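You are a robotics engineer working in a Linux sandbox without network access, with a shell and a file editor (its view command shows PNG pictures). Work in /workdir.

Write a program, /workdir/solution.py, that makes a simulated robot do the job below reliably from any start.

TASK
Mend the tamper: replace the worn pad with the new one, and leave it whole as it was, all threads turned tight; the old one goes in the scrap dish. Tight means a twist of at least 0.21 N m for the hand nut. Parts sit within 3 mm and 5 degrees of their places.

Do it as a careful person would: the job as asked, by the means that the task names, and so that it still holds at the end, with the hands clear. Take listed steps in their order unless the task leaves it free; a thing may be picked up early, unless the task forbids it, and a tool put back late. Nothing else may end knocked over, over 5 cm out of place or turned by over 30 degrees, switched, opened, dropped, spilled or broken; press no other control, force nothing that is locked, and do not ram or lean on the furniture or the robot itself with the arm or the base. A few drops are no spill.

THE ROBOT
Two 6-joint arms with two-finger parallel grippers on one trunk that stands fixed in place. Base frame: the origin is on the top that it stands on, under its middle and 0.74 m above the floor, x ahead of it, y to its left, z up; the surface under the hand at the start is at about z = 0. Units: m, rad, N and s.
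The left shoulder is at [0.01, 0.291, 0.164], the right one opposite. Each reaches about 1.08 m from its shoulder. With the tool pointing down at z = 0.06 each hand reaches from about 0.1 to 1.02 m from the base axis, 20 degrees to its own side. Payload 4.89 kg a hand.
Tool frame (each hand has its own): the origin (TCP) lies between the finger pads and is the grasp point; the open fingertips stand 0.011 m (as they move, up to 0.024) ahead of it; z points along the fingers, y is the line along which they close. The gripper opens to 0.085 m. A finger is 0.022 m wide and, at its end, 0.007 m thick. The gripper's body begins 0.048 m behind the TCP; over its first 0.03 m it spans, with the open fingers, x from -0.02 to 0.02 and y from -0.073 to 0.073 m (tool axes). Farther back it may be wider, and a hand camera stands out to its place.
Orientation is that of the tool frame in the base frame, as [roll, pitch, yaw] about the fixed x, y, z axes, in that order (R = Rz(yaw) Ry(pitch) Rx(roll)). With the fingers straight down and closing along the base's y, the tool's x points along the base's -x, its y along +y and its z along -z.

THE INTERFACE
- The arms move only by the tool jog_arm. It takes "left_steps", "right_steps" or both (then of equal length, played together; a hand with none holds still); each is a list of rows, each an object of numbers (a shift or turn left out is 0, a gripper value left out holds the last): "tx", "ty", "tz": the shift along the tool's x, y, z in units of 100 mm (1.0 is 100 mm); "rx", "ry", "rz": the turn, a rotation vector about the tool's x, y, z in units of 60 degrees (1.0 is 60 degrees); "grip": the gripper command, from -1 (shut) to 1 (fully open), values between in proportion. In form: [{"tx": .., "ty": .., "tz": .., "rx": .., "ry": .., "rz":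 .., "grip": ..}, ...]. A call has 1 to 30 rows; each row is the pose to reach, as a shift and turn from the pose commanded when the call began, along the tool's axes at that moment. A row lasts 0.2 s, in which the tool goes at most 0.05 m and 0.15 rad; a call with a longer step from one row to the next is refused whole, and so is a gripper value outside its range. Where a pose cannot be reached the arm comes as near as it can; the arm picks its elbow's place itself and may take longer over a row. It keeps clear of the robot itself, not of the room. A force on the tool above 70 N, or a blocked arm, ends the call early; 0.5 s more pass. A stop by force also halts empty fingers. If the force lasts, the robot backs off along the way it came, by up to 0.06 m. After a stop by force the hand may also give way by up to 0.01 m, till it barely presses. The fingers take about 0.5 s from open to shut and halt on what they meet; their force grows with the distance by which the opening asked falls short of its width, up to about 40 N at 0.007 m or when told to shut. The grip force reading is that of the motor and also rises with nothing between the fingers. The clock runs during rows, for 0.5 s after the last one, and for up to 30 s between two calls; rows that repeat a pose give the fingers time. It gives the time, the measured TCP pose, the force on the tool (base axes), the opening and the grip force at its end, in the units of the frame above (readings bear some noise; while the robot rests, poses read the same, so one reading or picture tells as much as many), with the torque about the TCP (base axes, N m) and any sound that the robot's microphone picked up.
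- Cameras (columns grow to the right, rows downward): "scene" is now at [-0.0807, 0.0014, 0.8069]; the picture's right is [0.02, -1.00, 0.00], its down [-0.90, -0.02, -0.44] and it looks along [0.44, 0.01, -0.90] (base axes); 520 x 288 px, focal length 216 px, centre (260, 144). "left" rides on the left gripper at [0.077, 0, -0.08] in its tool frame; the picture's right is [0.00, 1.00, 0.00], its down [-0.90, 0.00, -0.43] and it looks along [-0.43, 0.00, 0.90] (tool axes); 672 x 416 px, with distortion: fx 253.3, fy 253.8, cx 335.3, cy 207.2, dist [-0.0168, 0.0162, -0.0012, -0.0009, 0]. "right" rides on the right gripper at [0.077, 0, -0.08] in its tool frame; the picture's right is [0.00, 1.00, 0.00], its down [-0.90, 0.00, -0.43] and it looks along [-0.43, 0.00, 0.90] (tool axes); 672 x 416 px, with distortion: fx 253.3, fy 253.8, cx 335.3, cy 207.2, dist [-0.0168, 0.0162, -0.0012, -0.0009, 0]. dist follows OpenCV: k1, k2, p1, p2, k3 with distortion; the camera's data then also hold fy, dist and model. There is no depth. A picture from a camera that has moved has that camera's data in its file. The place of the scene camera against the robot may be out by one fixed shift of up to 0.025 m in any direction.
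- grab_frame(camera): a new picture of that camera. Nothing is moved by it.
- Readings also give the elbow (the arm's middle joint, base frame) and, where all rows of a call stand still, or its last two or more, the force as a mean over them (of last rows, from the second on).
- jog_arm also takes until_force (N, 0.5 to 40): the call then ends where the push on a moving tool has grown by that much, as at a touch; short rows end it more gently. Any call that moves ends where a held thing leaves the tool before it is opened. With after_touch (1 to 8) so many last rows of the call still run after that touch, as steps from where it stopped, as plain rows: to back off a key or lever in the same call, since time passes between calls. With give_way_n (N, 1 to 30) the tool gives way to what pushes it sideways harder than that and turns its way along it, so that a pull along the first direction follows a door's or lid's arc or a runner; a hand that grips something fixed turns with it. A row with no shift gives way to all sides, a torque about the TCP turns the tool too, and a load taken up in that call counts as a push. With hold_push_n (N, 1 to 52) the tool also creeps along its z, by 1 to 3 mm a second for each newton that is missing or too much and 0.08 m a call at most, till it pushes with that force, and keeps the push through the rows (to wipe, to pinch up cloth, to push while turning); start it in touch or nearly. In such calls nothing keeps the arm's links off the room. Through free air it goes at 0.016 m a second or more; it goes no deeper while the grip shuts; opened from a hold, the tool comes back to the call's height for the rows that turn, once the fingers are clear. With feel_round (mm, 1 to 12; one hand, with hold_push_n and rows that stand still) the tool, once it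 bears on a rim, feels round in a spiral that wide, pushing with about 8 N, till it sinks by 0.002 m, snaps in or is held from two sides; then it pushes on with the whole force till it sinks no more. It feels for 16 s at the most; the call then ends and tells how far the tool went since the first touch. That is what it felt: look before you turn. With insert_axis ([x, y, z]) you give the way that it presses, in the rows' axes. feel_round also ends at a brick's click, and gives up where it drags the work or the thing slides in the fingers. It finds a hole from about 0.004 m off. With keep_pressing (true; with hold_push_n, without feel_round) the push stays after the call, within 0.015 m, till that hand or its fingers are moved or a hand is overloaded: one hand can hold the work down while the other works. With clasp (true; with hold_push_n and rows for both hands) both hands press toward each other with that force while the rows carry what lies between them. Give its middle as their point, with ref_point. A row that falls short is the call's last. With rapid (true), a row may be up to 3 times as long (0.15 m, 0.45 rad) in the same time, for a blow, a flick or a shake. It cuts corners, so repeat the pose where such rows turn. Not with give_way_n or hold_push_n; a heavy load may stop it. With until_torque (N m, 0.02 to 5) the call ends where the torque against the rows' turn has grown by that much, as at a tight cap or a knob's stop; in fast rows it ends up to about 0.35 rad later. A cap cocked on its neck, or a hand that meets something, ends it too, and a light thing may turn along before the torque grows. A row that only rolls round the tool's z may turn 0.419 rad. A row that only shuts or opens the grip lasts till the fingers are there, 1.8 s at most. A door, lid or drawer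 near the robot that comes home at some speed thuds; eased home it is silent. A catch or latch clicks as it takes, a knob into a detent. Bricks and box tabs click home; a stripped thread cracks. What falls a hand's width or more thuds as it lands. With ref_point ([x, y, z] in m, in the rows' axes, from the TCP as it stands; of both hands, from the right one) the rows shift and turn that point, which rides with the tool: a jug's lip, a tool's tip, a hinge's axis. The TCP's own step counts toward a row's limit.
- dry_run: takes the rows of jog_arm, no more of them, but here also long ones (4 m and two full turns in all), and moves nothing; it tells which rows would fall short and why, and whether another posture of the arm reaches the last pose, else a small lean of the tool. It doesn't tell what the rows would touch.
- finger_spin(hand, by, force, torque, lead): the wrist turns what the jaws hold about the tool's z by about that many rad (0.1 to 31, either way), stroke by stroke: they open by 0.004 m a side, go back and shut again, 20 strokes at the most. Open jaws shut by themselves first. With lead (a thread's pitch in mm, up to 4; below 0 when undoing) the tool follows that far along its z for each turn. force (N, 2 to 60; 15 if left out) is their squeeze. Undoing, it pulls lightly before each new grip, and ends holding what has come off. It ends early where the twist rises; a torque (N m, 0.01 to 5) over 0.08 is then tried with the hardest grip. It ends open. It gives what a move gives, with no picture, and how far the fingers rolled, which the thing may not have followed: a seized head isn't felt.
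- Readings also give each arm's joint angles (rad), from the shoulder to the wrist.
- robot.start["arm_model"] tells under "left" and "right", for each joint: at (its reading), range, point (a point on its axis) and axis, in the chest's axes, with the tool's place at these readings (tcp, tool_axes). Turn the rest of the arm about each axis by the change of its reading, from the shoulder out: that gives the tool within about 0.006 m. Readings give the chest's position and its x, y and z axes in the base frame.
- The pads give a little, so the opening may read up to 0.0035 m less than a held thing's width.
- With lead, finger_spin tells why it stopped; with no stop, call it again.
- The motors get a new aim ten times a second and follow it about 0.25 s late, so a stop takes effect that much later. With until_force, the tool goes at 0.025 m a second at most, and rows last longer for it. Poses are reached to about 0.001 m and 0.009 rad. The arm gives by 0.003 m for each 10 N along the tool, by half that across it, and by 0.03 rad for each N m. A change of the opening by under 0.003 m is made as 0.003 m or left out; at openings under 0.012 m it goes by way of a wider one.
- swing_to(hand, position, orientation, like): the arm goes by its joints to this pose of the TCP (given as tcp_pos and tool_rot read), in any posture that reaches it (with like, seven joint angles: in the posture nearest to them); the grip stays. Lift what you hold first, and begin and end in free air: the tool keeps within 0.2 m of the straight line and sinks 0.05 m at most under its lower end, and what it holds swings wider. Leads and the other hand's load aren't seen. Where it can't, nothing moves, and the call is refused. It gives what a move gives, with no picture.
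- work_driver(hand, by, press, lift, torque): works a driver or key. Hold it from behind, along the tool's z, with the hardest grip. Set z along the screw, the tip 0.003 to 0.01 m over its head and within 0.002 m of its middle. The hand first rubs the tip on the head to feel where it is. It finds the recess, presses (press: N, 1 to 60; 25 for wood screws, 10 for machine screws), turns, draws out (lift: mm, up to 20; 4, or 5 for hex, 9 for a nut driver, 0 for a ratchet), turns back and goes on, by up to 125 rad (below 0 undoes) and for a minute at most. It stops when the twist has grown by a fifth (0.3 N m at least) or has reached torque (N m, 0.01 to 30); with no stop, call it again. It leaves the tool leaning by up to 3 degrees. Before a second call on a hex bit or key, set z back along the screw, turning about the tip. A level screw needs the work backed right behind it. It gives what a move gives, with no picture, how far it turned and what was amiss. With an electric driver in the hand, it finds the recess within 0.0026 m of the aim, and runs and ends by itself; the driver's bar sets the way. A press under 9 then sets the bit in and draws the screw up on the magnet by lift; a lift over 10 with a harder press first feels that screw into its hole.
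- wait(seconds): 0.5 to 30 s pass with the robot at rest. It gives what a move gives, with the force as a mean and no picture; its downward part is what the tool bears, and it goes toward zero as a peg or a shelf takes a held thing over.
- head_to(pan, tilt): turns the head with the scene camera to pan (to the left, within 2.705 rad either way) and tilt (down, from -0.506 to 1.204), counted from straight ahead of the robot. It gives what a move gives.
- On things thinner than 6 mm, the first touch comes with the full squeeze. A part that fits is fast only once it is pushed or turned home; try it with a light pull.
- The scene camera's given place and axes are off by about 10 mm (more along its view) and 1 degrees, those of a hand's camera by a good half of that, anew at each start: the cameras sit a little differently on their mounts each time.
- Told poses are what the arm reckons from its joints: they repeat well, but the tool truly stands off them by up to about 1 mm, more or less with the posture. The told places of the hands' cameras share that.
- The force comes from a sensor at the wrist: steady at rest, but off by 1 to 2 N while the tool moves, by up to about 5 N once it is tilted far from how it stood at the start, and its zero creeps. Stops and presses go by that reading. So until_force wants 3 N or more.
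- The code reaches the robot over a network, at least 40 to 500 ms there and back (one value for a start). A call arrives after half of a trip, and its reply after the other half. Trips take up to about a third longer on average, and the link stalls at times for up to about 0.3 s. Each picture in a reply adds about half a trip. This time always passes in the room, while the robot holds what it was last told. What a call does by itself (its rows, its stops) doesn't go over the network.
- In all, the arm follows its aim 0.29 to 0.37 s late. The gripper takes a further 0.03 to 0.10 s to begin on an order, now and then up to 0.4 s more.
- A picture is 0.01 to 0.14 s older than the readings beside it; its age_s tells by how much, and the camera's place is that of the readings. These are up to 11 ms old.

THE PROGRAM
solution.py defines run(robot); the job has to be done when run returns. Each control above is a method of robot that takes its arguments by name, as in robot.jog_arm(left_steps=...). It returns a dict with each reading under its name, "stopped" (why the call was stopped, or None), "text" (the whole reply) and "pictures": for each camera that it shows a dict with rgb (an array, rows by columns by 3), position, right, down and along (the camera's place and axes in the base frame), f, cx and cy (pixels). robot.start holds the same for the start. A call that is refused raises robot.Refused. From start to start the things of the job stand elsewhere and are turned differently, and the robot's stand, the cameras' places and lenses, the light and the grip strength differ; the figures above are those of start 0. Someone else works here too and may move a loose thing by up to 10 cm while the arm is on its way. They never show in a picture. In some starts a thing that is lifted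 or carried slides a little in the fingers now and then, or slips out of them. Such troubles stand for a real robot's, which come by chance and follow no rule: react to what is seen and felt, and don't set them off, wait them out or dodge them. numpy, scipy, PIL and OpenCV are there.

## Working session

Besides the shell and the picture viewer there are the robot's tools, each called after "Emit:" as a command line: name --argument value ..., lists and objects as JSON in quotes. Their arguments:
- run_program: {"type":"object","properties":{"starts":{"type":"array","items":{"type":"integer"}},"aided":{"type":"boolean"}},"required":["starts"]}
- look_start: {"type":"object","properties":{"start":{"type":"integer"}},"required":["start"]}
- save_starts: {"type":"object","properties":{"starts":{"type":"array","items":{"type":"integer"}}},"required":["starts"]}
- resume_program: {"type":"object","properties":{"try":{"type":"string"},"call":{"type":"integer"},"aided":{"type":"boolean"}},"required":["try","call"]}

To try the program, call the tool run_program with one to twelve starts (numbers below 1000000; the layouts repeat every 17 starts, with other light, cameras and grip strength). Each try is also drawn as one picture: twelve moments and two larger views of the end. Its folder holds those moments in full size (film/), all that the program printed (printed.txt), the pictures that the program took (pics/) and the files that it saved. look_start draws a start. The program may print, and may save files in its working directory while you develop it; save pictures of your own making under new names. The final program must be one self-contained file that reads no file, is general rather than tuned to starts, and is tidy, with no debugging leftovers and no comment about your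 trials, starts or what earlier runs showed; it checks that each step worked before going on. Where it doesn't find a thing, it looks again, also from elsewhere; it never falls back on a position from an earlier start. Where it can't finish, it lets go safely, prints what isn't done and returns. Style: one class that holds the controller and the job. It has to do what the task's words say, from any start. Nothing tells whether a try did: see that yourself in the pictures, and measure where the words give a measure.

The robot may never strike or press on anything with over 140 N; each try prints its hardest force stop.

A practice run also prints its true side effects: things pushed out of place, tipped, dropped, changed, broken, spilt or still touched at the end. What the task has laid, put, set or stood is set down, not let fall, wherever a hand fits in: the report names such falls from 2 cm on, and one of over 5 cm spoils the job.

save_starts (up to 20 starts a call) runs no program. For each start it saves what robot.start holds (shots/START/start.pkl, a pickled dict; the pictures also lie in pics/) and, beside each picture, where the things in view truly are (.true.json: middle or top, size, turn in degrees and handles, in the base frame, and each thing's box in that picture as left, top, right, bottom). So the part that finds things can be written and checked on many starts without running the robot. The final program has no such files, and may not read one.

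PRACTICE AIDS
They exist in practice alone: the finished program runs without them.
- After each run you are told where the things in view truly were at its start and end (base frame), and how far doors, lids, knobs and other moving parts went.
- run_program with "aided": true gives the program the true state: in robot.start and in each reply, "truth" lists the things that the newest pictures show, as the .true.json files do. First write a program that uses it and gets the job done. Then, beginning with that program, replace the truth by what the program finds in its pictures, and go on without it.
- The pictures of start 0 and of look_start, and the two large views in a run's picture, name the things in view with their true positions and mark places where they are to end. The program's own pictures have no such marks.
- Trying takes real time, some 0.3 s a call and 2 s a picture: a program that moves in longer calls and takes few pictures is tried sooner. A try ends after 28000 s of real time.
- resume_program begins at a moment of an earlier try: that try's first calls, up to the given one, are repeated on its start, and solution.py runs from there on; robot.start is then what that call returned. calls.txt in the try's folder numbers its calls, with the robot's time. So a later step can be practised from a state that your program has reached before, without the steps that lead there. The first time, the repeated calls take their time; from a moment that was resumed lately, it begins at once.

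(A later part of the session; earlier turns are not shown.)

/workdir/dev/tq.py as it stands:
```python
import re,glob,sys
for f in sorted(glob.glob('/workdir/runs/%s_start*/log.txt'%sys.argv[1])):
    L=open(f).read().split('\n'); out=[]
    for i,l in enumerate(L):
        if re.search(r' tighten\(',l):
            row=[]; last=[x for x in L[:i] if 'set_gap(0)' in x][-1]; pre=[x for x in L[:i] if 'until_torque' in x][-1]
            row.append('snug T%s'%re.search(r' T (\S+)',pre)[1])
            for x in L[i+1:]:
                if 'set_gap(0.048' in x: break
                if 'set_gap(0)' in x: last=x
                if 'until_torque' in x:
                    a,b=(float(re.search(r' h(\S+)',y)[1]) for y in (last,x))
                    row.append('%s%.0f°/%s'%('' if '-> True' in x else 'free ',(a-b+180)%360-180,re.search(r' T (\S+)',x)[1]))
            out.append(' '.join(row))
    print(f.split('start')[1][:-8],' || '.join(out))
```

Emit:
run_program --starts '[50,43,49,52,56,58,61,64,67,51,54,55]' --aided true

```text
start 50: the program ran to its end; ended at 1004 s after 526 calls; force stops 0; side effects: none; picture: runs/014_start50/film.png
truly, at the start (base frame, m): setting plate middle [0.218, 0.095, 0.059], turned -85.0 degrees; pad middle [0.211, 0.178, 0.046], turned -85.0 degrees; pad middle [0.216, 0.123, 0.046], turned -85.0 degrees; pad middle [0.358, 0.065, 0.031], turned 3.0 degrees; pad middle [0.226, 0.011, 0.046], turned -85.0 degrees; guide bar middle [0.218, 0.095, 0.058], turned -85.0 degrees; top bar middle [0.218, 0.095, 0.095], turned -85.0 degrees; hand nut middle [0.206, 0.229, 0.11], turned -85.0 degrees; hand nut middle [0.23, -0.04, 0.11], turned -85.0 degrees; worn pad middle [0.221, 0.067, 0.046], turned -85.0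 degrees; scrap dish top [0.185, -0.243, 0.004], turned -75.0 degrees; tamper leaflet middle [0.595, -0.036, 0.133], turned -91.0 degrees
truly, at the end (base frame, m): setting plate middle [0.218, 0.095, 0.059], turned -85.0 degrees; pad middle [0.21, 0.178, 0.046], turned -85.0 degrees; pad middle [0.215, 0.122, 0.046], turned -85.0 degrees; pad middle [0.221, 0.067, 0.046], turned 7.0 degrees; pad middle [0.225, 0.011, 0.046], turned -85.0 degrees; guide bar middle [0.218, 0.095, 0.058], turned -85.0 degrees; top bar middle [0.217, 0.094, 0.095], turned -85.0 degrees; spacer middle [0.206, 0.23, 0.076], turned -85.0 degrees; spacer middle [0.23, -0.039, 0.076], turned -55.0 degrees; hand nut middle [0.206, 0.229, 0.11], turned -42.0 degrees; hand nut middle [0.229, -0.04, 0.11], turned 146.0 degrees; worn pad middle [0.179, -0.219, 0.035], turned -74.0 degrees; scrap dish top [0.185, -0.243, 0.004], turned -75.0 degrees
The tamper is mended.
t=1004 0 setbacks

start 43: the program ran to its end; ended at 1014 s after 557 calls; force stops 0; side effects: none; picture: runs/014_start43/film.png
truly, at the start (base frame, m): setting plate middle [0.249, -0.04, 0.059], turned -26.0 degrees; pad middle [0.305, 0.108, 0.031], turned 91.0 degrees; pad middle [0.325, -0.076, 0.046], turned -26.0 degrees; guide bar middle [0.249, -0.04, 0.058], turned -26.0 degrees; top bar middle [0.249, -0.04, 0.095], turned -26.0 degrees; spacer middle [0.371, -0.098, 0.076], turned -26.0 degrees; hand nut middle [0.128, 0.019, 0.11], turned -26.0 degrees; hand nut middle [0.371, -0.098, 0.11], turned -26.0 degrees; worn pad middle [0.275, -0.052, 0.046], turned -26.0 degrees; scrap dish top [0.251, -0.349, 0.004], turned -94.0 degrees; tamper leaflet middle [0.601, -0.151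, 0.133], turned -109.0 degrees; scrap dish middle [0.251, -0.349, 0.013], turned -94.0 degrees
truly, at the end (base frame, m): setting plate middle [0.249, -0.04, 0.059], turned -25.0 degrees; pad middle [0.173, -0.004, 0.046], turned -25.0 degrees; guide bar middle [0.249, -0.04, 0.058], turned -25.0 degrees; top bar middle [0.249, -0.04, 0.095], turned -25.0 degrees; spacer middle [0.128, 0.017, 0.076], turned -56.0 degrees; hand nut middle [0.127, 0.018, 0.11], turned -54.0 degrees; hand nut middle [0.371, -0.097, 0.11], turned 142.0 degrees; worn pad middle [0.251, -0.35, 0.035], turned -35.0 degrees; scrap dish top [0.251, -0.349, 0.004], turned -94.0 degrees
The tamper is mended.
t=1014 0 setbacks

start 49: the program ran to its end; ended at 979 s after 509 calls; force stops 0; side effects: none; picture: runs/014_start49/film.png
truly, at the start (base frame, m): setting plate middle [0.263, 0.018, 0.059], turned -130.0 degrees; pad middle [0.317, 0.082, 0.046], turned -130.0 degrees; pad middle [0.281, 0.039, 0.046], turned -130.0 degrees; pad middle [0.271, 0.246, 0.031], turned -53.0 degrees; pad middle [0.208, -0.046, 0.046], turned -130.0 degrees; guide bar middle [0.263, 0.018, 0.058], turned -130.0 degrees; top bar middle [0.263, 0.018, 0.095], turned -130.0 degrees; spacer middle [0.35, 0.12, 0.076], turned -130.0 degrees; hand nut middle [0.35, 0.12, 0.11], turned -130.0 degrees; hand nut middle [0.175, -0.085, 0.11], turned -130.0 degrees; worn pad middle [0.244, -0.004, 0.046], turned -130.0 degrees; scrap dish top [0.238, -0.269, 0.004], turned -79.0 degrees; tamper leaflet middle [0.576, 0.036, 0.133], turned -106.0 degrees
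truly, at the end (base frame, m): setting plate middle [0.262, 0.018, 0.059], turned -130.0 degrees; pad middle [0.28, 0.039, 0.046], turned -130.0 degrees; pad middle [0.244, -0.003, 0.046], turned -57.0 degrees; pad middle [0.208, -0.046, 0.046], turned -130.0 degrees; guide bar middle [0.262, 0.018, 0.058], turned -130.0 degrees; top bar middle [0.262, 0.018, 0.095], turned -130.0 degrees; hand nut middle [0.35, 0.121, 0.11], turned -87.0 degrees; hand nut middle [0.175, -0.085, 0.11], turned 64.0 degrees; worn pad middle [0.239, -0.269, 0.035], turned -139.0 degrees; scrap dish top [0.238, -0.269, 0.004], turned -79.0 degrees
The tamper is mended.
t=978 0 setbacks

start 52: the program ran to its end; ended at 992 s after 528 calls; force stops 0; side effects: none; picture: runs/014_start52/film.png
truly, at the start (base frame, m): setting plate middle [0.267, 0.038, 0.059], turned -66.0 degrees; pad middle [0.233, 0.115, 0.046], turned -66.0 degrees; pad middle [0.255, 0.063, 0.046], turned -66.0 degrees; pad middle [0.31, 0.251, 0.031], turned 33.0 degrees; pad middle [0.3, -0.039, 0.046], turned -66.0 degrees; guide bar middle [0.267, 0.038, 0.058], turned -66.0 degrees; top bar middle [0.267, 0.038, 0.095], turned -66.0 degrees; spacer middle [0.32, -0.086, 0.076], turned -66.0 degrees; hand nut middle [0.213, 0.161, 0.11], turned -66.0 degrees; hand nut middle [0.32, -0.086, 0.11], turned -66.0 degrees; worn pad middle [0.278, 0.012, 0.046], turned -66.0 degrees; scrap dish top [0.357, -0.246, 0.004], turned -89.0 degrees; tamper leaflet middle [0.541, 0.189, 0.133], turned -92.0 degrees; scrap dish middle [0.357, -0.246, 0.013], turned -89.0 degrees
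truly, at the end (base frame, m): setting plate middle [0.266, 0.037, 0.059], turned -67.0 degrees; pad middle [0.233, 0.114, 0.046], turned -67.0 degrees; pad middle [0.255, 0.063, 0.046], turned -67.0 degrees; pad middle [0.277, 0.012, 0.046], turned -3.0 degrees; pad middle [0.299, -0.04, 0.046], turned -67.0 degrees; guide bar middle [0.266, 0.037, 0.058], turned -67.0 degrees; top bar middle [0.266, 0.038, 0.095], turned -67.0 degrees; spacer middle [0.213, 0.162, 0.076], turned -97.0 degrees; hand nut middle [0.213, 0.161, 0.11], turned 39.0 degrees; hand nut middle [0.32, -0.087, 0.11], turned 96.0 degrees; worn pad middle [0.359, -0.245, 0.035], turned -119.0 degrees; scrap dish top [0.357, -0.246, 0.004], turned -89.0 degrees
The tamper is mended.
t=992 0 setbacks

start 56: the program ran to its end; ended at 1123 s after 559 calls; force stops 0; side effects: none; picture: runs/014_start56/film.png
truly, at the start (base frame, m): setting plate middle [0.334, 0.064, 0.059], turned -102.0 degrees; pad middle [0.352, 0.147, 0.046], turned -102.0 degrees; pad middle [0.34, 0.092, 0.046], turned -102.0 degrees; pad middle [0.339, 0.287, 0.031], turned -51.0 degrees; pad middle [0.317, -0.018, 0.046], turned -102.0 degrees; guide bar middle [0.334, 0.064, 0.058], turned -102.0 degrees; top bar middle [0.334, 0.064, 0.095], turned -102.0 degrees; spacer middle [0.362, 0.196, 0.076], turned -102.0 degrees; hand nut middle [0.362, 0.196, 0.11], turned -102.0 degrees; hand nut middle [0.307, -0.068, 0.11], turned -102.0 degrees; worn pad middle [0.329, 0.037, 0.046], turned -102.0 degrees; scrap dish top [0.33, -0.231, 0.004], turned -57.0 degrees; tamper leaflet middle [0.6, -0.014, 0.133], turned -78.0 degrees; guide bushes carton middle [0.695, 0.57, 0.03],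 turned -86.0 degrees; scrap dish middle [0.33, -0.231, 0.013], turned -57.0 degrees
truly, at the end (base frame, m): setting plate middle [0.333, 0.065, 0.059], turned -102.0 degrees; pad middle [0.35, 0.147, 0.046], turned -102.0 degrees; pad middle [0.339, 0.092, 0.046], turned -102.0 degrees; pad middle [0.327, 0.038, 0.046], turned -124.0 degrees; pad middle [0.316, -0.018, 0.046], turned -102.0 degrees; guide bar middle [0.333, 0.065, 0.058], turned -102.0 degrees; top bar middle [0.333, 0.064, 0.095], turned -102.0 degrees; spacer middle [0.36, 0.197, 0.076], turned -101.0 degrees; hand nut middle [0.36, 0.197, 0.11], turned -71.0 degrees; hand nut middle [0.306, -0.068, 0.11], turned 176.0 degrees; worn pad middle [0.331, -0.231, 0.035], turned -147.0 degrees; scrap dish top [0.33, -0.231, 0.004], turned -57.0 degrees
The tamper is mended.
t=1123 1 setbacks

start 58: the program ran to its end; ended at 1048 s after 558 calls; force stops 0; side effects: none; picture: runs/014_start58/film.png
truly, at the start (base frame, m): setting plate middle [0.278, 0.042, 0.059], turned -126.0 degrees; pad middle [0.328, 0.11, 0.046], turned -126.0 degrees; pad middle [0.295, 0.064, 0.046], turned -126.0 degrees; pad middle [0.222, 0.291, 0.031], turned -103.0 degrees; pad middle [0.228, -0.026, 0.046], turned -126.0 degrees; guide bar middle [0.278, 0.042, 0.058], turned -126.0 degrees; top bar middle [0.278, 0.042, 0.095], turned -126.0 degrees; hand nut middle [0.358, 0.151, 0.11], turned -126.0 degrees; hand nut middle [0.198, -0.067, 0.11], turned -126.0 degrees; worn pad middle [0.262, 0.019, 0.046], turned -126.0 degrees; scrap dish top [0.243, -0.215, 0.004], turned -77.0 degrees; tamper leaflet middle [0.579, -0.03, 0.133], turned -73.0 degrees
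truly, at the end (base frame, m): setting plate middle [0.277, 0.042, 0.059], turned -126.0 degrees; pad middle [0.327, 0.11, 0.046], turned -126.0 degrees; pad middle [0.294, 0.065, 0.046], turned -126.0 degrees; pad middle [0.261, 0.02, 0.046], turned -138.0 degrees; pad middle [0.228, -0.026, 0.046], turned -126.0 degrees; guide bar middle [0.278, 0.042, 0.058], turned -126.0 degrees; top bar middle [0.277, 0.042, 0.095], turned -126.0 degrees; spacer middle [0.356, 0.152, 0.076], turned 72.0 degrees; hand nut middle [0.356, 0.151, 0.11], turned -115.0 degrees; hand nut middle [0.198, -0.068, 0.11], turned 154.0 degrees; worn pad middle [0.245, -0.216, 0.035], turned -166.0 degrees; scrap dish top [0.243, -0.215, 0.004], turned -77.0 degrees
The tamper is mended.
t=1048 1 setbacks

start 61: the program ran to its end; ended at 804 s after 357 calls; force stops 0; side effects: none; picture: runs/014_start61/film.png
truly, at the start (base frame, m): setting plate middle [0.389, 0.162, 0.059], turned -80.0 degrees; pad middle [0.374, 0.245, 0.046], turned -80.0 degrees; pad middle [0.384, 0.189, 0.046], turned -80.0 degrees; pad middle [0.188, 0.074, 0.031], turned -142.0 degrees; pad middle [0.403, 0.079, 0.046], turned -80.0 degrees; guide bar middle [0.389, 0.162, 0.058], turned -80.0 degrees; top bar middle [0.389, 0.162, 0.095], turned -80.0 degrees; spacer middle [0.412, 0.029, 0.076], turned -80.0 degrees; hand nut middle [0.366, 0.295, 0.11], turned -80.0 degrees; hand nut middle [0.412, 0.029, 0.11], turned -80.0 degrees; worn pad middle [0.393, 0.134, 0.046], turned -80.0 degrees; scrap dish top [0.193, -0.201, 0.004], turned -58.0 degrees; tamper leaflet middle [0.592, 0.122, 0.133], turned -95.0 degrees
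truly, at the end (base frame, m): setting plate middle [0.388, 0.162, 0.059], turned -80.0 degrees; pad middle [0.374, 0.245, 0.046], turned -80.0 degrees; pad middle [0.383, 0.189, 0.046], turned -80.0 degrees; pad middle [0.219, 0.057, 0.031], turned -168.0 degrees; pad middle [0.403, 0.079, 0.046], turned -80.0 degrees; guide bar middle [0.379, -0.238, 0.006], turned -140.0 degrees; top bar middle [0.285, 0.098, 0.007], turned -80.0 degrees; spacer middle [0.164, -0.023, 0.012], turned -80.0 degrees; spacer middle [0.333, -0.119, 0.012], turned -110.0 degrees; hand nut middle [0.142, 0.145, 0.009], turned -157.0 degrees; hand nut middle [0.404, -0.072, 0.009], turned -62.0 degrees; worn pad middle [0.195, -0.201, 0.035], turned -118.0 degrees; scrap dish top [0.193, -0.201, 0.004], turned -58.0 degrees
Stopped: the new pad met something on its way down. Not done: fit the new pad, build the tamper up.
t=803 10 setbacks

start 64: the program ran to its end; ended at 1114 s after 519 calls; force stops 0; side effects: none; picture: runs/014_start64/film.png
truly, at the start (base frame, m): setting plate middle [0.196, 0.059, 0.059], turned -87.0 degrees; pad middle [0.193, 0.143, 0.046], turned -87.0 degrees; pad middle [0.195, 0.087, 0.046], turned -87.0 degrees; pad middle [0.383, 0.362, 0.031], turned -167.0 degrees; pad middle [0.2, -0.025, 0.046], turned -87.0 degrees; guide bar middle [0.196, 0.059, 0.058], turned -87.0 degrees; top bar middle [0.196, 0.059, 0.095], turned -87.0 degrees; hand nut middle [0.19, 0.194, 0.11], turned -87.0 degrees; hand nut middle [0.203, -0.076, 0.11], turned -87.0 degrees; worn pad middle [0.198, 0.031, 0.046], turned -87.0 degrees; scrap dish top [0.392, -0.11, 0.004], turned 47.0 degrees; tamper leaflet middle [0.664, 0.057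, 0.133], turned -89.0 degrees; scrap dish middle [0.392, -0.11, 0.013], turned 47.0 degrees
truly, at the end (base frame, m): setting plate middle [0.195, 0.059, 0.059], turned -87.0 degrees; pad middle [0.191, 0.143, 0.046], turned -87.0 degrees; pad middle [0.194, 0.087, 0.046], turned -87.0 degrees; pad middle [0.196, 0.03, 0.046], turned 106.0 degrees; guide bar middle [0.195, 0.059, 0.058], turned -87.0 degrees; top bar middle [0.195, 0.059, 0.095], turned -87.0 degrees; spacer middle [0.189, 0.193, 0.076], turned -147.0 degrees; hand nut middle [0.189, 0.194, 0.11], turned -90.0 degrees; hand nut middle [0.202, -0.076, 0.11], turned -156.0 degrees; worn pad middle [0.392, -0.109, 0.035], turned -132.0 degrees; scrap dish top [0.392, -0.11, 0.004], turned 47.0 degrees
The tamper is mended.
t=1114 0 setbacks

start 67: the program ran to its end; ended at 1083 s after 498 calls; force stops 0; side effects: none; picture: runs/014_start67/film.png
truly, at the start (base frame, m): setting plate middle [0.218, 0.095, 0.059], turned -85.0 degrees; pad middle [0.211, 0.178, 0.046], turned -85.0 degrees; pad middle [0.216, 0.123, 0.046], turned -85.0 degrees; pad middle [0.358, 0.065, 0.031], turned 3.0 degrees; pad middle [0.226, 0.011, 0.046], turned -85.0 degrees; guide bar middle [0.218, 0.095, 0.058], turned -85.0 degrees; top bar middle [0.218, 0.095, 0.095], turned -85.0 degrees; hand nut middle [0.206, 0.229, 0.11], turned -85.0 degrees; hand nut middle [0.23, -0.04, 0.11], turned -85.0 degrees; worn pad middle [0.221, 0.067, 0.046], turned -85.0 degrees; scrap dish top [0.185, -0.243, 0.004], turned -75.0 degrees; tamper leaflet middle [0.595, -0.036, 0.133], turned -91.0 degrees
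truly, at the end (base frame, m): setting plate middle [0.218, 0.095, 0.059], turned -85.0 degrees; pad middle [0.211, 0.178, 0.046], turned -85.0 degrees; pad middle [0.216, 0.123, 0.046], turned -85.0 degrees; pad middle [0.222, 0.067, 0.046], turned 38.0 degrees; pad middle [0.226, 0.011, 0.046], turned -85.0 degrees; guide bar middle [0.219, 0.095, 0.058], turned -85.0 degrees; top bar middle [0.219, 0.095, 0.095], turned -85.0 degrees; spacer middle [0.207, 0.229, 0.076], turned -85.0 degrees; spacer middle [0.231, -0.039, 0.076], turned -85.0 degrees; hand nut middle [0.206, 0.229, 0.11], turned -43.0 degrees; hand nut middle [0.23, -0.04, 0.11], turned 112.0 degrees; worn pad middle [0.179, -0.219, 0.035], turned -164.0 degrees; scrap dish top [0.185, -0.243, 0.004], turned -75.0 degrees
The tamper is mended.
t=1083 0 setbacks

start 51: the program ran to its end; ended at 1017 s after 528 calls; force stops 0; side effects: none; picture: runs/014_start51/film.png
truly, at the start (base frame, m): setting plate middle [0.267, 0.028, 0.059], turned -120.0 degrees; pad middle [0.309, 0.101, 0.046], turned -120.0 degrees; pad middle [0.281, 0.052, 0.046], turned -120.0 degrees; pad middle [0.138, 0.306, 0.031], turned 80.0 degrees; pad middle [0.226, -0.045, 0.046], turned -120.0 degrees; guide bar middle [0.267, 0.028, 0.058], turned -120.0 degrees; top bar middle [0.267, 0.028, 0.095], turned -120.0 degrees; hand nut middle [0.334, 0.145, 0.11], turned -120.0 degrees; hand nut middle [0.2, -0.09, 0.11], turned -120.0 degrees; worn pad middle [0.254, 0.003, 0.046], turned -120.0 degrees; scrap dish top [0.259, -0.265, 0.004], turned -112.0 degrees; tamper leaflet middle [0.562, 0.147, 0.133], turned -104.0 degrees; scrap dish middle [0.259, -0.265, 0.013], turned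 -112.0 degrees
truly, at the end (base frame, m): setting plate middle [0.267, 0.027, 0.059], turned -120.0 degrees; pad middle [0.308, 0.1, 0.046], turned -120.0 degrees; pad middle [0.28, 0.052, 0.046], turned -120.0 degrees; pad middle [0.253, 0.003, 0.046], turned 21.0 degrees; pad middle [0.225, -0.046, 0.046], turned -120.0 degrees; guide bar middle [0.267, 0.027, 0.058], turned -120.0 degrees; top bar middle [0.266, 0.027, 0.095], turned -120.0 degrees; hand nut middle [0.333, 0.144, 0.11], turned 133.0 degrees; hand nut middle [0.2, -0.09, 0.11], turned 129.0 degrees; worn pad middle [0.259, -0.266, 0.035], turned -172.0 degrees; scrap dish top [0.259, -0.265, 0.004], turned -112.0 degrees
The tamper is mended.
t=1017 0 setbacks

start 54: the program ran to its end; ended at 940 s after 550 calls; force stops 0; side effects: none; picture: runs/014_start54/film.png
truly, at the start (base frame, m): setting plate middle [0.406, 0.088, 0.059], turned -91.0 degrees; pad middle [0.408, 0.172, 0.046], turned -91.0 degrees; pad middle [0.407, 0.116, 0.046], turned -91.0 degrees; pad middle [0.27, 0.17, 0.031], turned -134.0 degrees; pad middle [0.404, 0.004, 0.046], turned -91.0 degrees; guide bar middle [0.406, 0.088, 0.058], turned -91.0 degrees; top bar middle [0.406, 0.088, 0.095], turned -91.0 degrees; spacer middle [0.409, 0.223, 0.076], turned -91.0 degrees; hand nut middle [0.409, 0.223, 0.11], turned -91.0 degrees; hand nut middle [0.403, -0.047, 0.11], turned -91.0 degrees; worn pad middle [0.406, 0.06, 0.046], turned -91.0 degrees; scrap dish top [0.265, -0.095, 0.004], turned -107.0 degrees; tamper leaflet middle [0.661, 0.188, 0.133], turned -92.0 degrees; guide bushes carton middle [0.695, 0.62, 0.03], turned -86.0 degrees
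truly, at the end (base frame, m): setting plate middle [0.406, 0.088, 0.059], turned -91.0 degrees; pad middle [0.408, 0.172, 0.046], turned -91.0 degrees; pad middle [0.406, 0.116, 0.046], turned -91.0 degrees; pad middle [0.405, 0.059, 0.046], turned -132.0 degrees; pad middle [0.404, 0.004, 0.046], turned -91.0 degrees; guide bar middle [0.405, 0.088, 0.058], turned -92.0 degrees; top bar middle [0.406, 0.088, 0.095], turned -91.0 degrees; spacer middle [0.409, 0.224, 0.076], turned -91.0 degrees; spacer middle [0.403, -0.047, 0.076], turned -91.0 degrees; hand nut middle [0.409, 0.223, 0.11], turned 100.0 degrees; hand nut middle [0.402, -0.047, 0.11], turned 42.0 degrees; worn pad middle [0.267, -0.096, 0.035], turned -107.0 degrees; scrap dish top [0.265, -0.095, 0.004], turned -107.0 degrees
The tamper is mended.
t=940 2 setbacks

start 55: the program ran to its end; ended at 934 s after 505 calls; force stops 0; side effects: none; picture: runs/014_start55/film.png
truly, at the start (base frame, m): setting plate middle [0.228, 0.056, 0.059], turned -116.0 degrees; pad middle [0.265, 0.132, 0.046], turned -116.0 degrees; pad middle [0.24, 0.081, 0.046], turned -116.0 degrees; pad middle [0.35, 0.288, 0.031], turned 98.0 degrees; guide bar middle [0.228, 0.056, 0.058], turned -116.0 degrees; top bar middle [0.228, 0.056, 0.095], turned -116.0 degrees; hand nut middle [0.288, 0.177, 0.11], turned -116.0 degrees; hand nut middle [0.168, -0.065, 0.11], turned -116.0 degrees; worn pad middle [0.215, 0.031, 0.046], turned -116.0 degrees; scrap dish top [0.309, -0.259, 0.004], turned -108.0 degrees; tamper leaflet middle [0.523, 0.009, 0.133], turned -98.0 degrees; scrap dish middle [0.309, -0.259, 0.013], turned -108.0 degrees
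truly, at the end (base frame, m): setting plate middle [0.227, 0.057, 0.059], turned -116.0 degrees; pad middle [0.264, 0.132, 0.046], turned -116.0 degrees; pad middle [0.24, 0.082, 0.046], turned -116.0 degrees; pad middle [0.215, 0.032, 0.046], turned 17.0 degrees; pad middle [0.19, -0.019, 0.046], turned -116.0 degrees; guide bar middle [0.227, 0.056, 0.058], turned -116.0 degrees; top bar middle [0.227, 0.057, 0.095], turned -116.0 degrees; spacer middle [0.287, 0.177, 0.076], turned 64.0 degrees; hand nut middle [0.287, 0.178, 0.11], turned 71.0 degrees; hand nut middle [0.167, -0.065, 0.11], turned -131.0 degrees; worn pad middle [0.31, -0.26, 0.035], turned -167.0 degrees; scrap dish top [0.309, -0.259, 0.004], turned -108.0 degrees
The tamper is mended.
t=934 0 setbacks
```

```bash
cd /workdir; grep '!!' runs/014_start*/log.txt | cut -c1-220; python3 dev/tq.py 014; grep -n "bring(new pad" runs/014_start61/log.txt
```

```text
runs/014_start54/log.txt: 215.8     !! approach(<generator object Mender) RuntimeError('the hand nut slipped out of the fingers')
runs/014_start54/log.txt: 529.9    !! rise(0.06, 0.01, until_force=15) RuntimeError('the new pad slipped out of the fingers')
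runs/014_start56/log.txt: 641.0   !! reach_for(guide bar, tamper) RuntimeError('the fingers met something on their way to the guide bar')
runs/014_start58/log.txt: 398.9     !! approach(<generator object Mender) RuntimeError('the spacer slipped out of the fingers')
runs/014_start61/log.txt: 421.3    !! rise(0.0482, 0.01, until_force=15) RuntimeError('the top bar slipped out of the fingers')
runs/014_start61/log.txt: 688.4    !! press_home(0.07) RuntimeError('the new pad does not go home')
runs/014_start61/log.txt: 702.0   !! lay_down() RuntimeError('the new pad met something on its way down')
runs/014_start61/log.txt: 715.6   !! lay_down() RuntimeError('the new pad met something on its way down')
runs/014_start61/log.txt: 729.6   !! lay_down() RuntimeError('the new pad met something on its way down')
runs/014_start61/log.txt: 743.2   !! lay_down() RuntimeError('the new pad met something on its way down')
runs/014_start61/log.txt: 757.0   !! lay_down() RuntimeError('the new pad met something on its way down')
runs/014_start61/log.txt: 771.6   !! lay_down() RuntimeError('the new pad met something on its way down')
runs/014_start61/log.txt: 787.5   !! lay_down() RuntimeError('the new pad met something on its way down')
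runs/014_start61/log.txt: 793.3      !! approach(<generator object Mender) RuntimeError('the new pad slipped out of the fingers')
43 snug T-0.2 32°/-0.33 2°/-0.41 || snug T-0.14 30°/-0.32 2°/-0.38
49 snug T-0.18 14°/-0.23 18°/-0.25 2°/-0.4 2°/-0.37 || snug T-0.24 16°/-0.25 2°/-0.35 17°/-0.36
50 snug T-0.2 26°/-0.08 1°/-0.26 1°/-0.39 1°/-0.38 || snug T-0.2 12°/-0.19 3°/-0.34 2°/-0.32
51 snug T-0.25 8°/-0.36 13°/-0.07 8°/-0.26 10°/0.01 9°/-0.41 || snug T-0.25 24°/-0.24 1°/-0.35 2°/-0.36
52 snug T-0.24 8°/-0.19 8°/-0.4 8°/-0.37 || snug T-0.18 12°/-0.23 3°/-0.43 2°/-0.43
54 snug T-0.15 14°/-0.31 2°/-0.33 || snug T-0.28 7°/-0.2 3°/-0.31 3°/-0.37
55 snug T-0.24 12°/-0.12 3°/-0.34 3°/-0.34 || snug T-0.25 12°/-0.18 3°/-0.39 3°/-0.35
56 snug T-0.26 8°/-0.16 2°/-0.29 4°/-0.42 3°/-0.45 || snug T-0.24 15°/-0.07 18°/-0.35 29°/-0.26 1°/-0.28 1°/-0.3 1°/-0.35
58 snug T-0.18 22°/-0.3 1°/-0.21 1°/-0.29 1°/-0.35 2°/-0.43 || snug T-0.25 25°/-0.16 1°/-0.24 1°/-0.19 1°/-0.29 2°/-0.35 1°/-0.37
61 
64 snug T-0.23 8°/-0.31 2°/-0.31 || snug T-0.22 14°/-0.23 27°/-0.16 1°/-0.22 1°/-0.26 4°/-0.22 free 62°/0.36 2°/-0.4
67 snug T-0.21 11°/-0.32 2°/-0.41 || snug T-0.22 18°/-0.34 2°/-0.37
438: 629.4 bring(new pad, tamper)
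```

View /workdir/runs/014_start61/film.png

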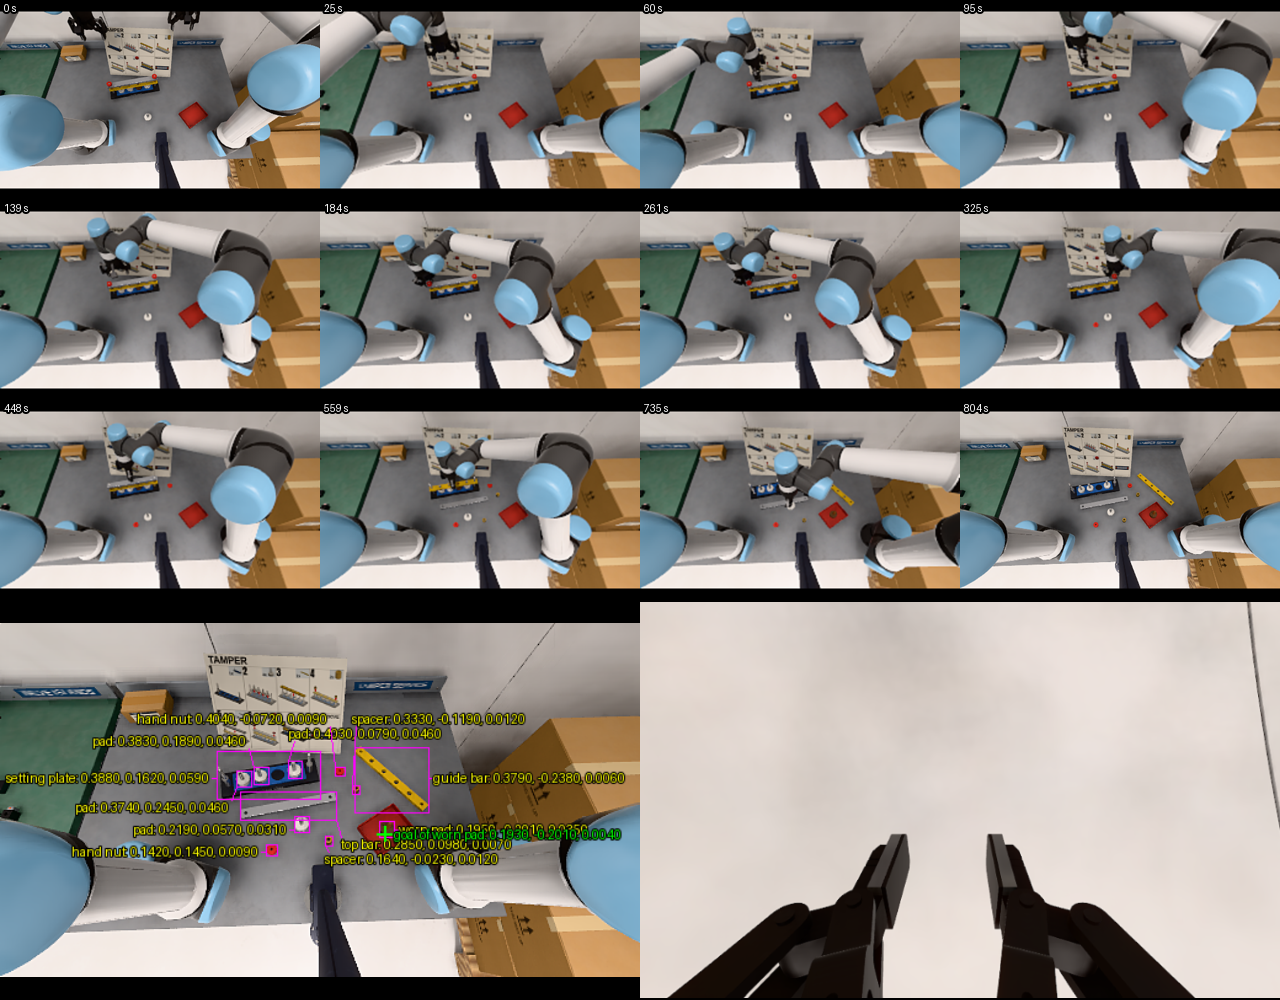

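```bash
cd /workdir; sed -n 436,520p runs/014_start61/log.txt | cut -c1-230; tail -32 runs/014_start61/log.txt | cut -c1-230
```

```text
 629.4   refine(scrap dish, [view]) -> 0.625 <0.1929 -0.2018 -0.0000 h-58.0 t0.0>
 629.4 CALL 302
 629.4 bring(new pad, tamper)
 629.4  reach_for(new pad, tamper)
 629.4   approach(<generator object Mender)
 629.4    in_reach([9]) -> True
 633.2   .. -> [<0.1887 0.0743 0.2400 h69.8 t0.0> <0.1887 0.0743 0.0547 h69.8 t0.0>] right <0.1909 0.0744 0.2398 h69.6 t0.1> F [-0.6, -0.7, -0.4] T -0.01 g 0.0315
 634.4   set_gap(0.032) -> None right <0.1911 0.0742 0.2399 h69.5 t0.2> F [0.0, -0.8, -0.4] T -0.02 g 0.0315
 634.4   LOOK 48 call 306 
 634.4   refine(new pad, [view]) -> 0.9312 <0.1874 0.0725 0.0000 h-0.0 t0.0>
 637.0   move(<0.1874 0.0725 0.1147 h69.8 t0.0>) -> False right <0.1861 0.0731 0.1147 h70.0 t0.0> F [-0.2, -0.4, 0.0] T 0.01 g 0.0315
 637.0   LOOK 49 call 308 
 637.0   refine(new pad, [view view], 0.002) -> 0.9399 <0.1874 0.0727 0.0000 h-0.0 t0.0>
 639.0   settle(<0.1874 0.0727 0.1147 h69.8 t0.0>) -> None right <0.1869 0.0727 0.1149 h70.0 t0.0> F [0.2, 0.0, 0.2] T 0.0 g 0.0315
 642.6   rise(-0.0602, 0.01, until_force=8) -> False right <0.1870 0.0726 0.0550 h70.0 t0.0> F [-0.2, 0.2, -0.4] T -0.01 g 0.0315
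 644.1  set_gap(0) -> None right <0.1870 0.0725 0.0552 h70.0 t0.1> F [0.0, -0.1, -0.1] T 0.0 g 0.0135
 644.1  lift(new pad)
 647.7   rise(0.06, 0.01, until_force=15) -> False right <0.1867 0.0723 0.1151 h70.0 t0.0> F [-0.4, 0.6, -2.1] T -0.03 g 0.0135
 647.7  put_on()
 647.7   carry_to(tamper)
 647.7    approach(<generator object Mender)
 647.7     in_reach([9]) -> True
 650.6    .. -> [3] right <0.3933 0.1331 0.2393 h49.6 t0.2> F [-0.4, -0.9, -1.7] T -0.04 g 0.0135
 650.6    LOOK 50 call 315 *new pad d(1.9 2.5 -21.1) y0.0 t0
 650.6    refine(tamper, [view]) -> 0.96 <0.3882 0.1603 0.0000 h-80.2 t0.0>
 652.9    move(<0.3928 0.1325 0.1907 h49.6 t0.0>) -> False right <0.3931 0.1320 0.1904 h49.6 t0.2> F [0.0, 0.2, -1.2] T 0.01 g 0.0135
 652.9    LOOK 51 call 317 *new pad d(2.1 2.5 -20.9) y0.0 t0
 652.9    refine(tamper, [view view], 0.002) -> 0.9726 <0.3881 0.1603 0.0000 h-80.2 t0.0>
 657.8   settle(<0.3928 0.1326 0.1907 h49.6 t0.0>) -> None right <0.3924 0.1320 0.1915 h49.6 t0.2> F [0.0, 0.2, -1.4] T 0.0 g 0.0135
 657.8   press_home(0.07)
 664.7    rise(-0.055, 0.002, until_force=5) -> False right <0.3920 0.1321 0.1365 h49.6 t0.2> F [-0.2, 0.0, -1.1] T 0.0 g 0.0135
 670.7    rise(-0.055, 0.002, until_force=5) -> True right <0.3921 0.1325 0.0913 h49.6 t0.2> F [-0.1, 0.3, 0.5] T -0.05 g 0.0135
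 688.4    !! press_home(0.07) RuntimeError('the new pad does not go home')
 688.4 recover()
 688.4  lift(new pad)
 693.6   rise(0.1004, 0.01, until_force=15) -> False right <0.3936 0.1338 0.1878 h51.7 t0.2> F [-0.1, 0.1, -1.4] T -0.03 g 0.014
 693.6  lay_down()
 693.6   carry_to(None)
 693.6    approach(<generator object Mender)
 693.6     in_reach([7]) -> True
 696.4    .. -> [<0.1879 0.0718 0.1150 h51.7 t0.0> <0.1879 0.0718 0.0550 h51.7 t0.0>] right <0.1880 0.0716 0.1152 h51.7 t0.2> F [0.4, 0.4, -0.8] T -0.02 g 0.014
 702.0   rise(-0.055, 0.002, until_force=5) -> True right <0.1880 0.0719 0.0753 h51.7 t0.3> F [0.1, 0.1, 0.5] T -0.01 g 0.014
 702.0   !! lay_down() RuntimeError('the new pad met something on its way down')
 702.0 recover()
 702.0  lift(new pad)
 707.7   rise(0.1154, 0.01, until_force=15) -> False right <0.1879 0.0710 0.1901 h51.7 t0.2> F [0.4, -0.3, -1.8] T -0.03 g 0.014
 707.7  lay_down()
 707.7   carry_to(None)
 707.7    approach(<generator object Mender)
 707.7     in_reach([4]) -> True
 710.1    .. -> [<0.2119 0.1198 0.1150 h51.7 t0.0> <0.2119 0.1198 0.0550 h51.7 t0.0>] right <0.2117 0.1204 0.1152 h51.7 t0.2> F [-0.2, -0.2, -0.6] T -0.03 g 0.014
 715.6   rise(-0.055, 0.002, until_force=5) -> True right <0.2116 0.1207 0.0751 h51.7 t0.2> F [-0.1, 0.7, 0.5] T 0.0 g 0.014
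 715.6   !! lay_down() RuntimeError('the new pad met something on its way down')
 715.6 recover()
 715.6  lift(new pad)
 721.5   rise(0.1156, 0.01, until_force=15) -> False right <0.2113 0.1201 0.1911 h51.7 t0.1> F [0.2, 0.3, -1.8] T -0.03 g 0.014
 721.5  lay_down()
 721.5   carry_to(None)
 721.5    approach(<generator object Mender)
 721.5     in_reach([6]) -> True
 724.1    .. -> [<0.2120 0.0478 0.1150 h81.7 t0.0> <0.2120 0.0478 0.0550 h81.7 t0.0>] right <0.2127 0.0486 0.1153 h81.8 t0.3> F [0.2, 0.7, -0.5] T -0.01 g 0.014
 729.6   rise(-0.055, 0.002, until_force=5) -> True right <0.2127 0.0489 0.0752 h81.8 t0.4> F [-0.2, 0.4, -0.2] T -0.02 g 0.014
 729.6   !! lay_down() RuntimeError('the new pad met something on its way down')
 729.6 recover()
 729.6  lift(new pad)
 735.4   rise(0.1155, 0.01, until_force=15) -> False right <0.2127 0.0492 0.1897 h81.8 t0.2> F [0.0, 0.0, -1.6] T -0.05 g 0.014
 735.4  lay_down()
 735.4   carry_to(None)
 735.4    approach(<generator object Mender)
 735.4     in_reach([4]) -> True
 737.7    .. -> [<0.2360 -0.0242 0.1150 h81.8 t0.0> <0.2360 -0.0242 0.0550 h81.8 t0.0>] right <0.2355 -0.0238 0.1149 h81.7 t0.3> F [0.1, -0.1, -1.3] T -0.02 g 0.014
 743.2   rise(-0.055, 0.002, until_force=5) -> True right <0.2361 -0.0231 0.0753 h81.8 t0.4> F [0.0, 0.8, 0.2] T 0.0 g 0.014
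 743.2   !! lay_down() RuntimeError('the new pad met something on its way down')
 743.2 recover()
 743.2  lift(new pad)
 749.0   rise(0.1154, 0.01, until_force=15) -> False right <0.2349 -0.0234 0.1902 h81.8 t0.4> F [0.1, 0.5, -1.5] T -0.02 g 0.014
 749.0  lay_down()
 749.0   carry_to(None)
 749.0    approach(<generator object Mender)
 749.0     in_reach([6]) -> True
 751.6    .. -> [<0.2359 -0.0722 0.1150 h51.8 t0.0> <0.2359 -0.0722 0.0550 h51.8 t0.0>] right <0.2358 -0.0724 0.1156 h51.8 t0.1> F [0.0, 0.2, -1.2] T -0.01 g 0.014
 757.0   rise(-0.055, 0.002, until_force=5) -> True right <0.2363 -0.0722 0.0753 h51.8 t0.1> F [0.1, -0.2, 0.5] T -0.01 g 0.014
 757.0   !! lay_down() RuntimeError('the new pad met something on its way down')
 757.0 recover()
 757.0  lift(new pad)
 757.0  lift(new pad)
 762.8   rise(0.1154, 0.01, until_force=15) -> False right <0.2355 -0.0724 0.1904 h51.8 t0.1> F [0.1, 0.5, -1.6] T -0.03 g 0.014
 762.8  lay_down()
 762.8   carry_to(None)
 762.8    approach(<generator object Mender)
 762.8     in_reach([10]) -> True
 766.1    .. -> [<0.1641 0.0478 0.1150 h111.8 t0.0> <0.1641 0.0478 0.0550 h111.8 t0.0>] right <0.1653 0.0478 0.1147 h111.7 t0.4> F [0.2, -0.3, -0.8] T -0.01 g 0.014
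 771.6   rise(-0.055, 0.002, until_force=5) -> True right <0.1656 0.0484 0.0752 h111.6 t0.3> F [0.0, 0.2, 0.5] T -0.01 g 0.014
 771.6   !! lay_down() RuntimeError('the new pad met something on its way down')
 771.6 recover()
 771.6  lift(new pad)
 777.4   rise(0.1155, 0.01, until_force=15) -> False right <0.1653 0.0480 0.1901 h111.6 t0.4> F [-0.7, 0.4, -1.9] T -0.04 g 0.0135
 777.4  lay_down()
 777.4   carry_to(None)
 777.4    approach(<generator object Mender)
 777.4     in_reach([10]) -> True
 780.8    .. -> [<0.2119 0.1678 0.1150 h51.6 t0.0> <0.2119 0.1678 0.0550 h51.6 t0.0>] right <0.2118 0.1691 0.1163 h51.6 t0.4> F [-0.1, -0.5, -1.2] T -0.03 g 0.0135
 787.5   rise(-0.055, 0.002, until_force=5) -> True right <0.2120 0.1692 0.0641 h51.6 t0.4> F [0.4, 0.0, -0.2] T 0.01 g 0.0135
 787.5   !! lay_down() RuntimeError('the new pad met something on its way down')
 787.5 withdraw()
 787.5  recover()
 787.5   lift(new pad)
 791.1    rise(0.06, 0.01, until_force=15) -> False right <0.2114 0.1692 0.1242 h51.6 t0.4> F [0.0, 0.2, -2.3] T -0.03 g 0.0135
 791.1   lay_down()
 791.1    carry_to(None)
 791.1     approach(<generator object Mender)
 791.1      in_reach([5]) -> True
 793.3      !! approach(<generator object Mender) RuntimeError('the new pad slipped out of the fingers')
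 793.3  recover()
 795.1   set_gap(0.04) -> None right <0.2360 0.0246 0.1150 h51.7 t0.1> F [-0.6, 0.3, 0.3] T 0.01 g 0.04
 798.6   rise(0.055, 0.01, until_force=30) -> False right <0.2357 0.0246 0.1703 h51.7 t0.1> F [-0.1, 0.4, -1.0] T -0.03 g 0.04
 798.6  park()
```

```bash
cd /workdir; grep -n "feel_round" -B14 -A4 runs/014_start61/raw.txt | cut -c1-520; grep -c feel_round runs/014_start*/raw.txt
```

```text
309-309 639.0 jog_arm right 2 {'tx': -0.003, 'ty': -0.009}  [0.1869, 0.0727, 0.1149] [3.141, 0.0, -1.92] [0.2, 0.0, 0.2] [-0.01, 0.02, 0.0] 0.0315 0.2  
310-310 642.6 jog_arm right 8 {'tz': 0.6} {'until_force': 8} [0.187, 0.0726, 0.055] [3.141, 0.0, -1.92] [-0.2, 0.2, -0.4] [-0.01, -0.03, -0.01] 0.0315 0.0  
311-311 644.1 jog_arm right 1 {'grip': -1.0}  [0.187, 0.0725, 0.0552] [3.14, 0.0, -1.92] [0.0, -0.1, -0.1] [0.01, 0.0, 0.0] 0.0135 39.8  
312-312 647.7 jog_arm right 8 {'tz': -0.6} {'until_force': 15} [0.1867, 0.0723, 0.1151] [3.141, 0.0, -1.92] [-0.4, 0.6, -2.1] [-0.08, -0.08, -0.03] 0.0135 39.8  
313-313 None dry_run right 9 {'tx': -1.268, 'ty': -1.731, 'tz': 0.45, 'rz': 0.342}         
314-314 650.6 jog_arm right 8 {'tx': -1.268, 'ty': -1.731, 'tz': -1.25, 'rz': 0.342}  [0.3933, 0.1331, 0.2393] [3.14, -0.004, -2.276] [-0.4, -0.9, -1.7] [0.13, -0.06, -0.04] 0.0135 40.2  
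315-315 None grab_frame right 1 {} {'camera': 'right'}        
316-316 652.9 jog_arm right 3 {'tx': 0.008, 'ty': -0.006, 'tz': 0.49}  [0.3931, 0.132, 0.1904] [3.14, -0.004, -2.276] [0.0, 0.2, -1.2] [-0.03, -0.01, 0.01] 0.0135 39.9  
317-317 None grab_frame right 1 {} {'camera': 'right'}        
318-318 655.0 jog_arm right 2 {'tx': -0.008, 'ty': 0.006}  [0.393, 0.1332, 0.19] [3.14, -0.004, -2.276] [-0.4, 0.3, -1.3] [-0.04, -0.06, 0.02] 0.0135 39.6  
319-319 656.4 jog_arm right 2 {'tx': 0.008, 'ty': -0.006, 'tz': -0.01}  [0.3934, 0.1321, 0.1911] [3.14, -0.004, -2.276] [-0.1, 0.5, -1.2] [-0.06, -0.03, 0.01] 0.0135 39.8  
320-320 657.8 jog_arm right 2 {'tx': 0.006, 'ty': 0.008}  [0.3924, 0.132, 0.1915] [3.14, -0.004, -2.276] [0.0, 0.2, -1.4] [-0.03, -0.01, 0.0] 0.0135 39.8  
321-321 664.7 jog_arm right 29 {'tz': 0.55} {'until_force': 5} [0.392, 0.1321, 0.1365] [3.14, -0.004, -2.276] [-0.2, 0.0, -1.1] [-0.01, -0.02, 0.0] 0.0135 39.8  
322-322 670.7 jog_arm right 29 {'tz': 0.55} {'until_force': 5} [0.3921, 0.1325, 0.0913] [3.14, -0.004, -2.276] [-0.1, 0.3, 0.5] [-0.07, 0.01, -0.05] 0.0135 40.2 stopped in row 26 (right hand): the force on the tool changed by as much as was asked; the commanded pose now lies on the row's line, as far along as the tool got 
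323:323 688.4 jog_arm right 3 {} {'hold_push_n': 10, 'feel_round': 4, 'insert_axis': [-0.003999989333341867, -0.0015926401752804846, 0.9999907317483522]} [0.3931, 0.1339, 0.0903] [3.133, 0.007, -2.237] [-2.5, 1.2, 5.2] [0.21, 0.03, 0.03] 0.014 39.5  time_s: 688.4 | left_tcp_pos: [0.4993, 0.2004, 0.8] | left_tool_rot: [-3.14, 1.002, 3.141] | left_wrist_force: [-1.0, -0.4, -1.7] | left_mean force: [-1.1, -0.36, -1.67] | left_ft_torque: [-0.03, -0.31, 0.0] | left_finger_gap: 0.0853 | left_finger_force: 0.1 | left_join
324-324 693.6 jog_arm right 12 {'tx': -0.009, 'ty': 0.009, 'tz': -1.0} {'until_force': 15} [0.3936, 0.1338, 0.1878] [3.138, 0.002, -2.239] [-0.1, 0.1, -1.4] [-0.02, -0.02, -0.03] 0.014 39.6  
325-325 None dry_run right 7 {'tx': 1.768, 'ty': 1.226, 'tz': 1.33}         
326-326 696.4 jog_arm right 7 {'tx': 1.768, 'ty': 1.226, 'tz': 0.73}  [0.188, 0.0716, 0.1152] [3.138, 0.002, -2.239] [0.4, 0.4, -0.8] [-0.05, 0.05, -0.02] 0.014 39.6  
327-327 702.0 jog_arm right 29 {'tz': 0.55} {'until_force': 5} [0.188, 0.0719, 0.0753] [3.138, 0.004, -2.239] [0.1, 0.1, 0.5] [0.08, -0.07, -0.01] 0.014 39.2 stopped in row 23 (right hand): the force on the tool changed by as much as was asked; the commanded pose now lies on the row's line, as far along as the tool got 
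runs/014_start43/raw.txt:0
runs/014_start49/raw.txt:7
runs/014_start50/raw.txt:2
runs/014_start51/raw.txt:5
runs/014_start52/raw.txt:1
runs/014_start54/raw.txt:1
runs/014_start55/raw.txt:2
runs/014_start56/raw.txt:2
runs/014_start58/raw.txt:3
runs/014_start61/raw.txt:1
runs/014_start64/raw.txt:0
runs/014_start67/raw.txt:0
```

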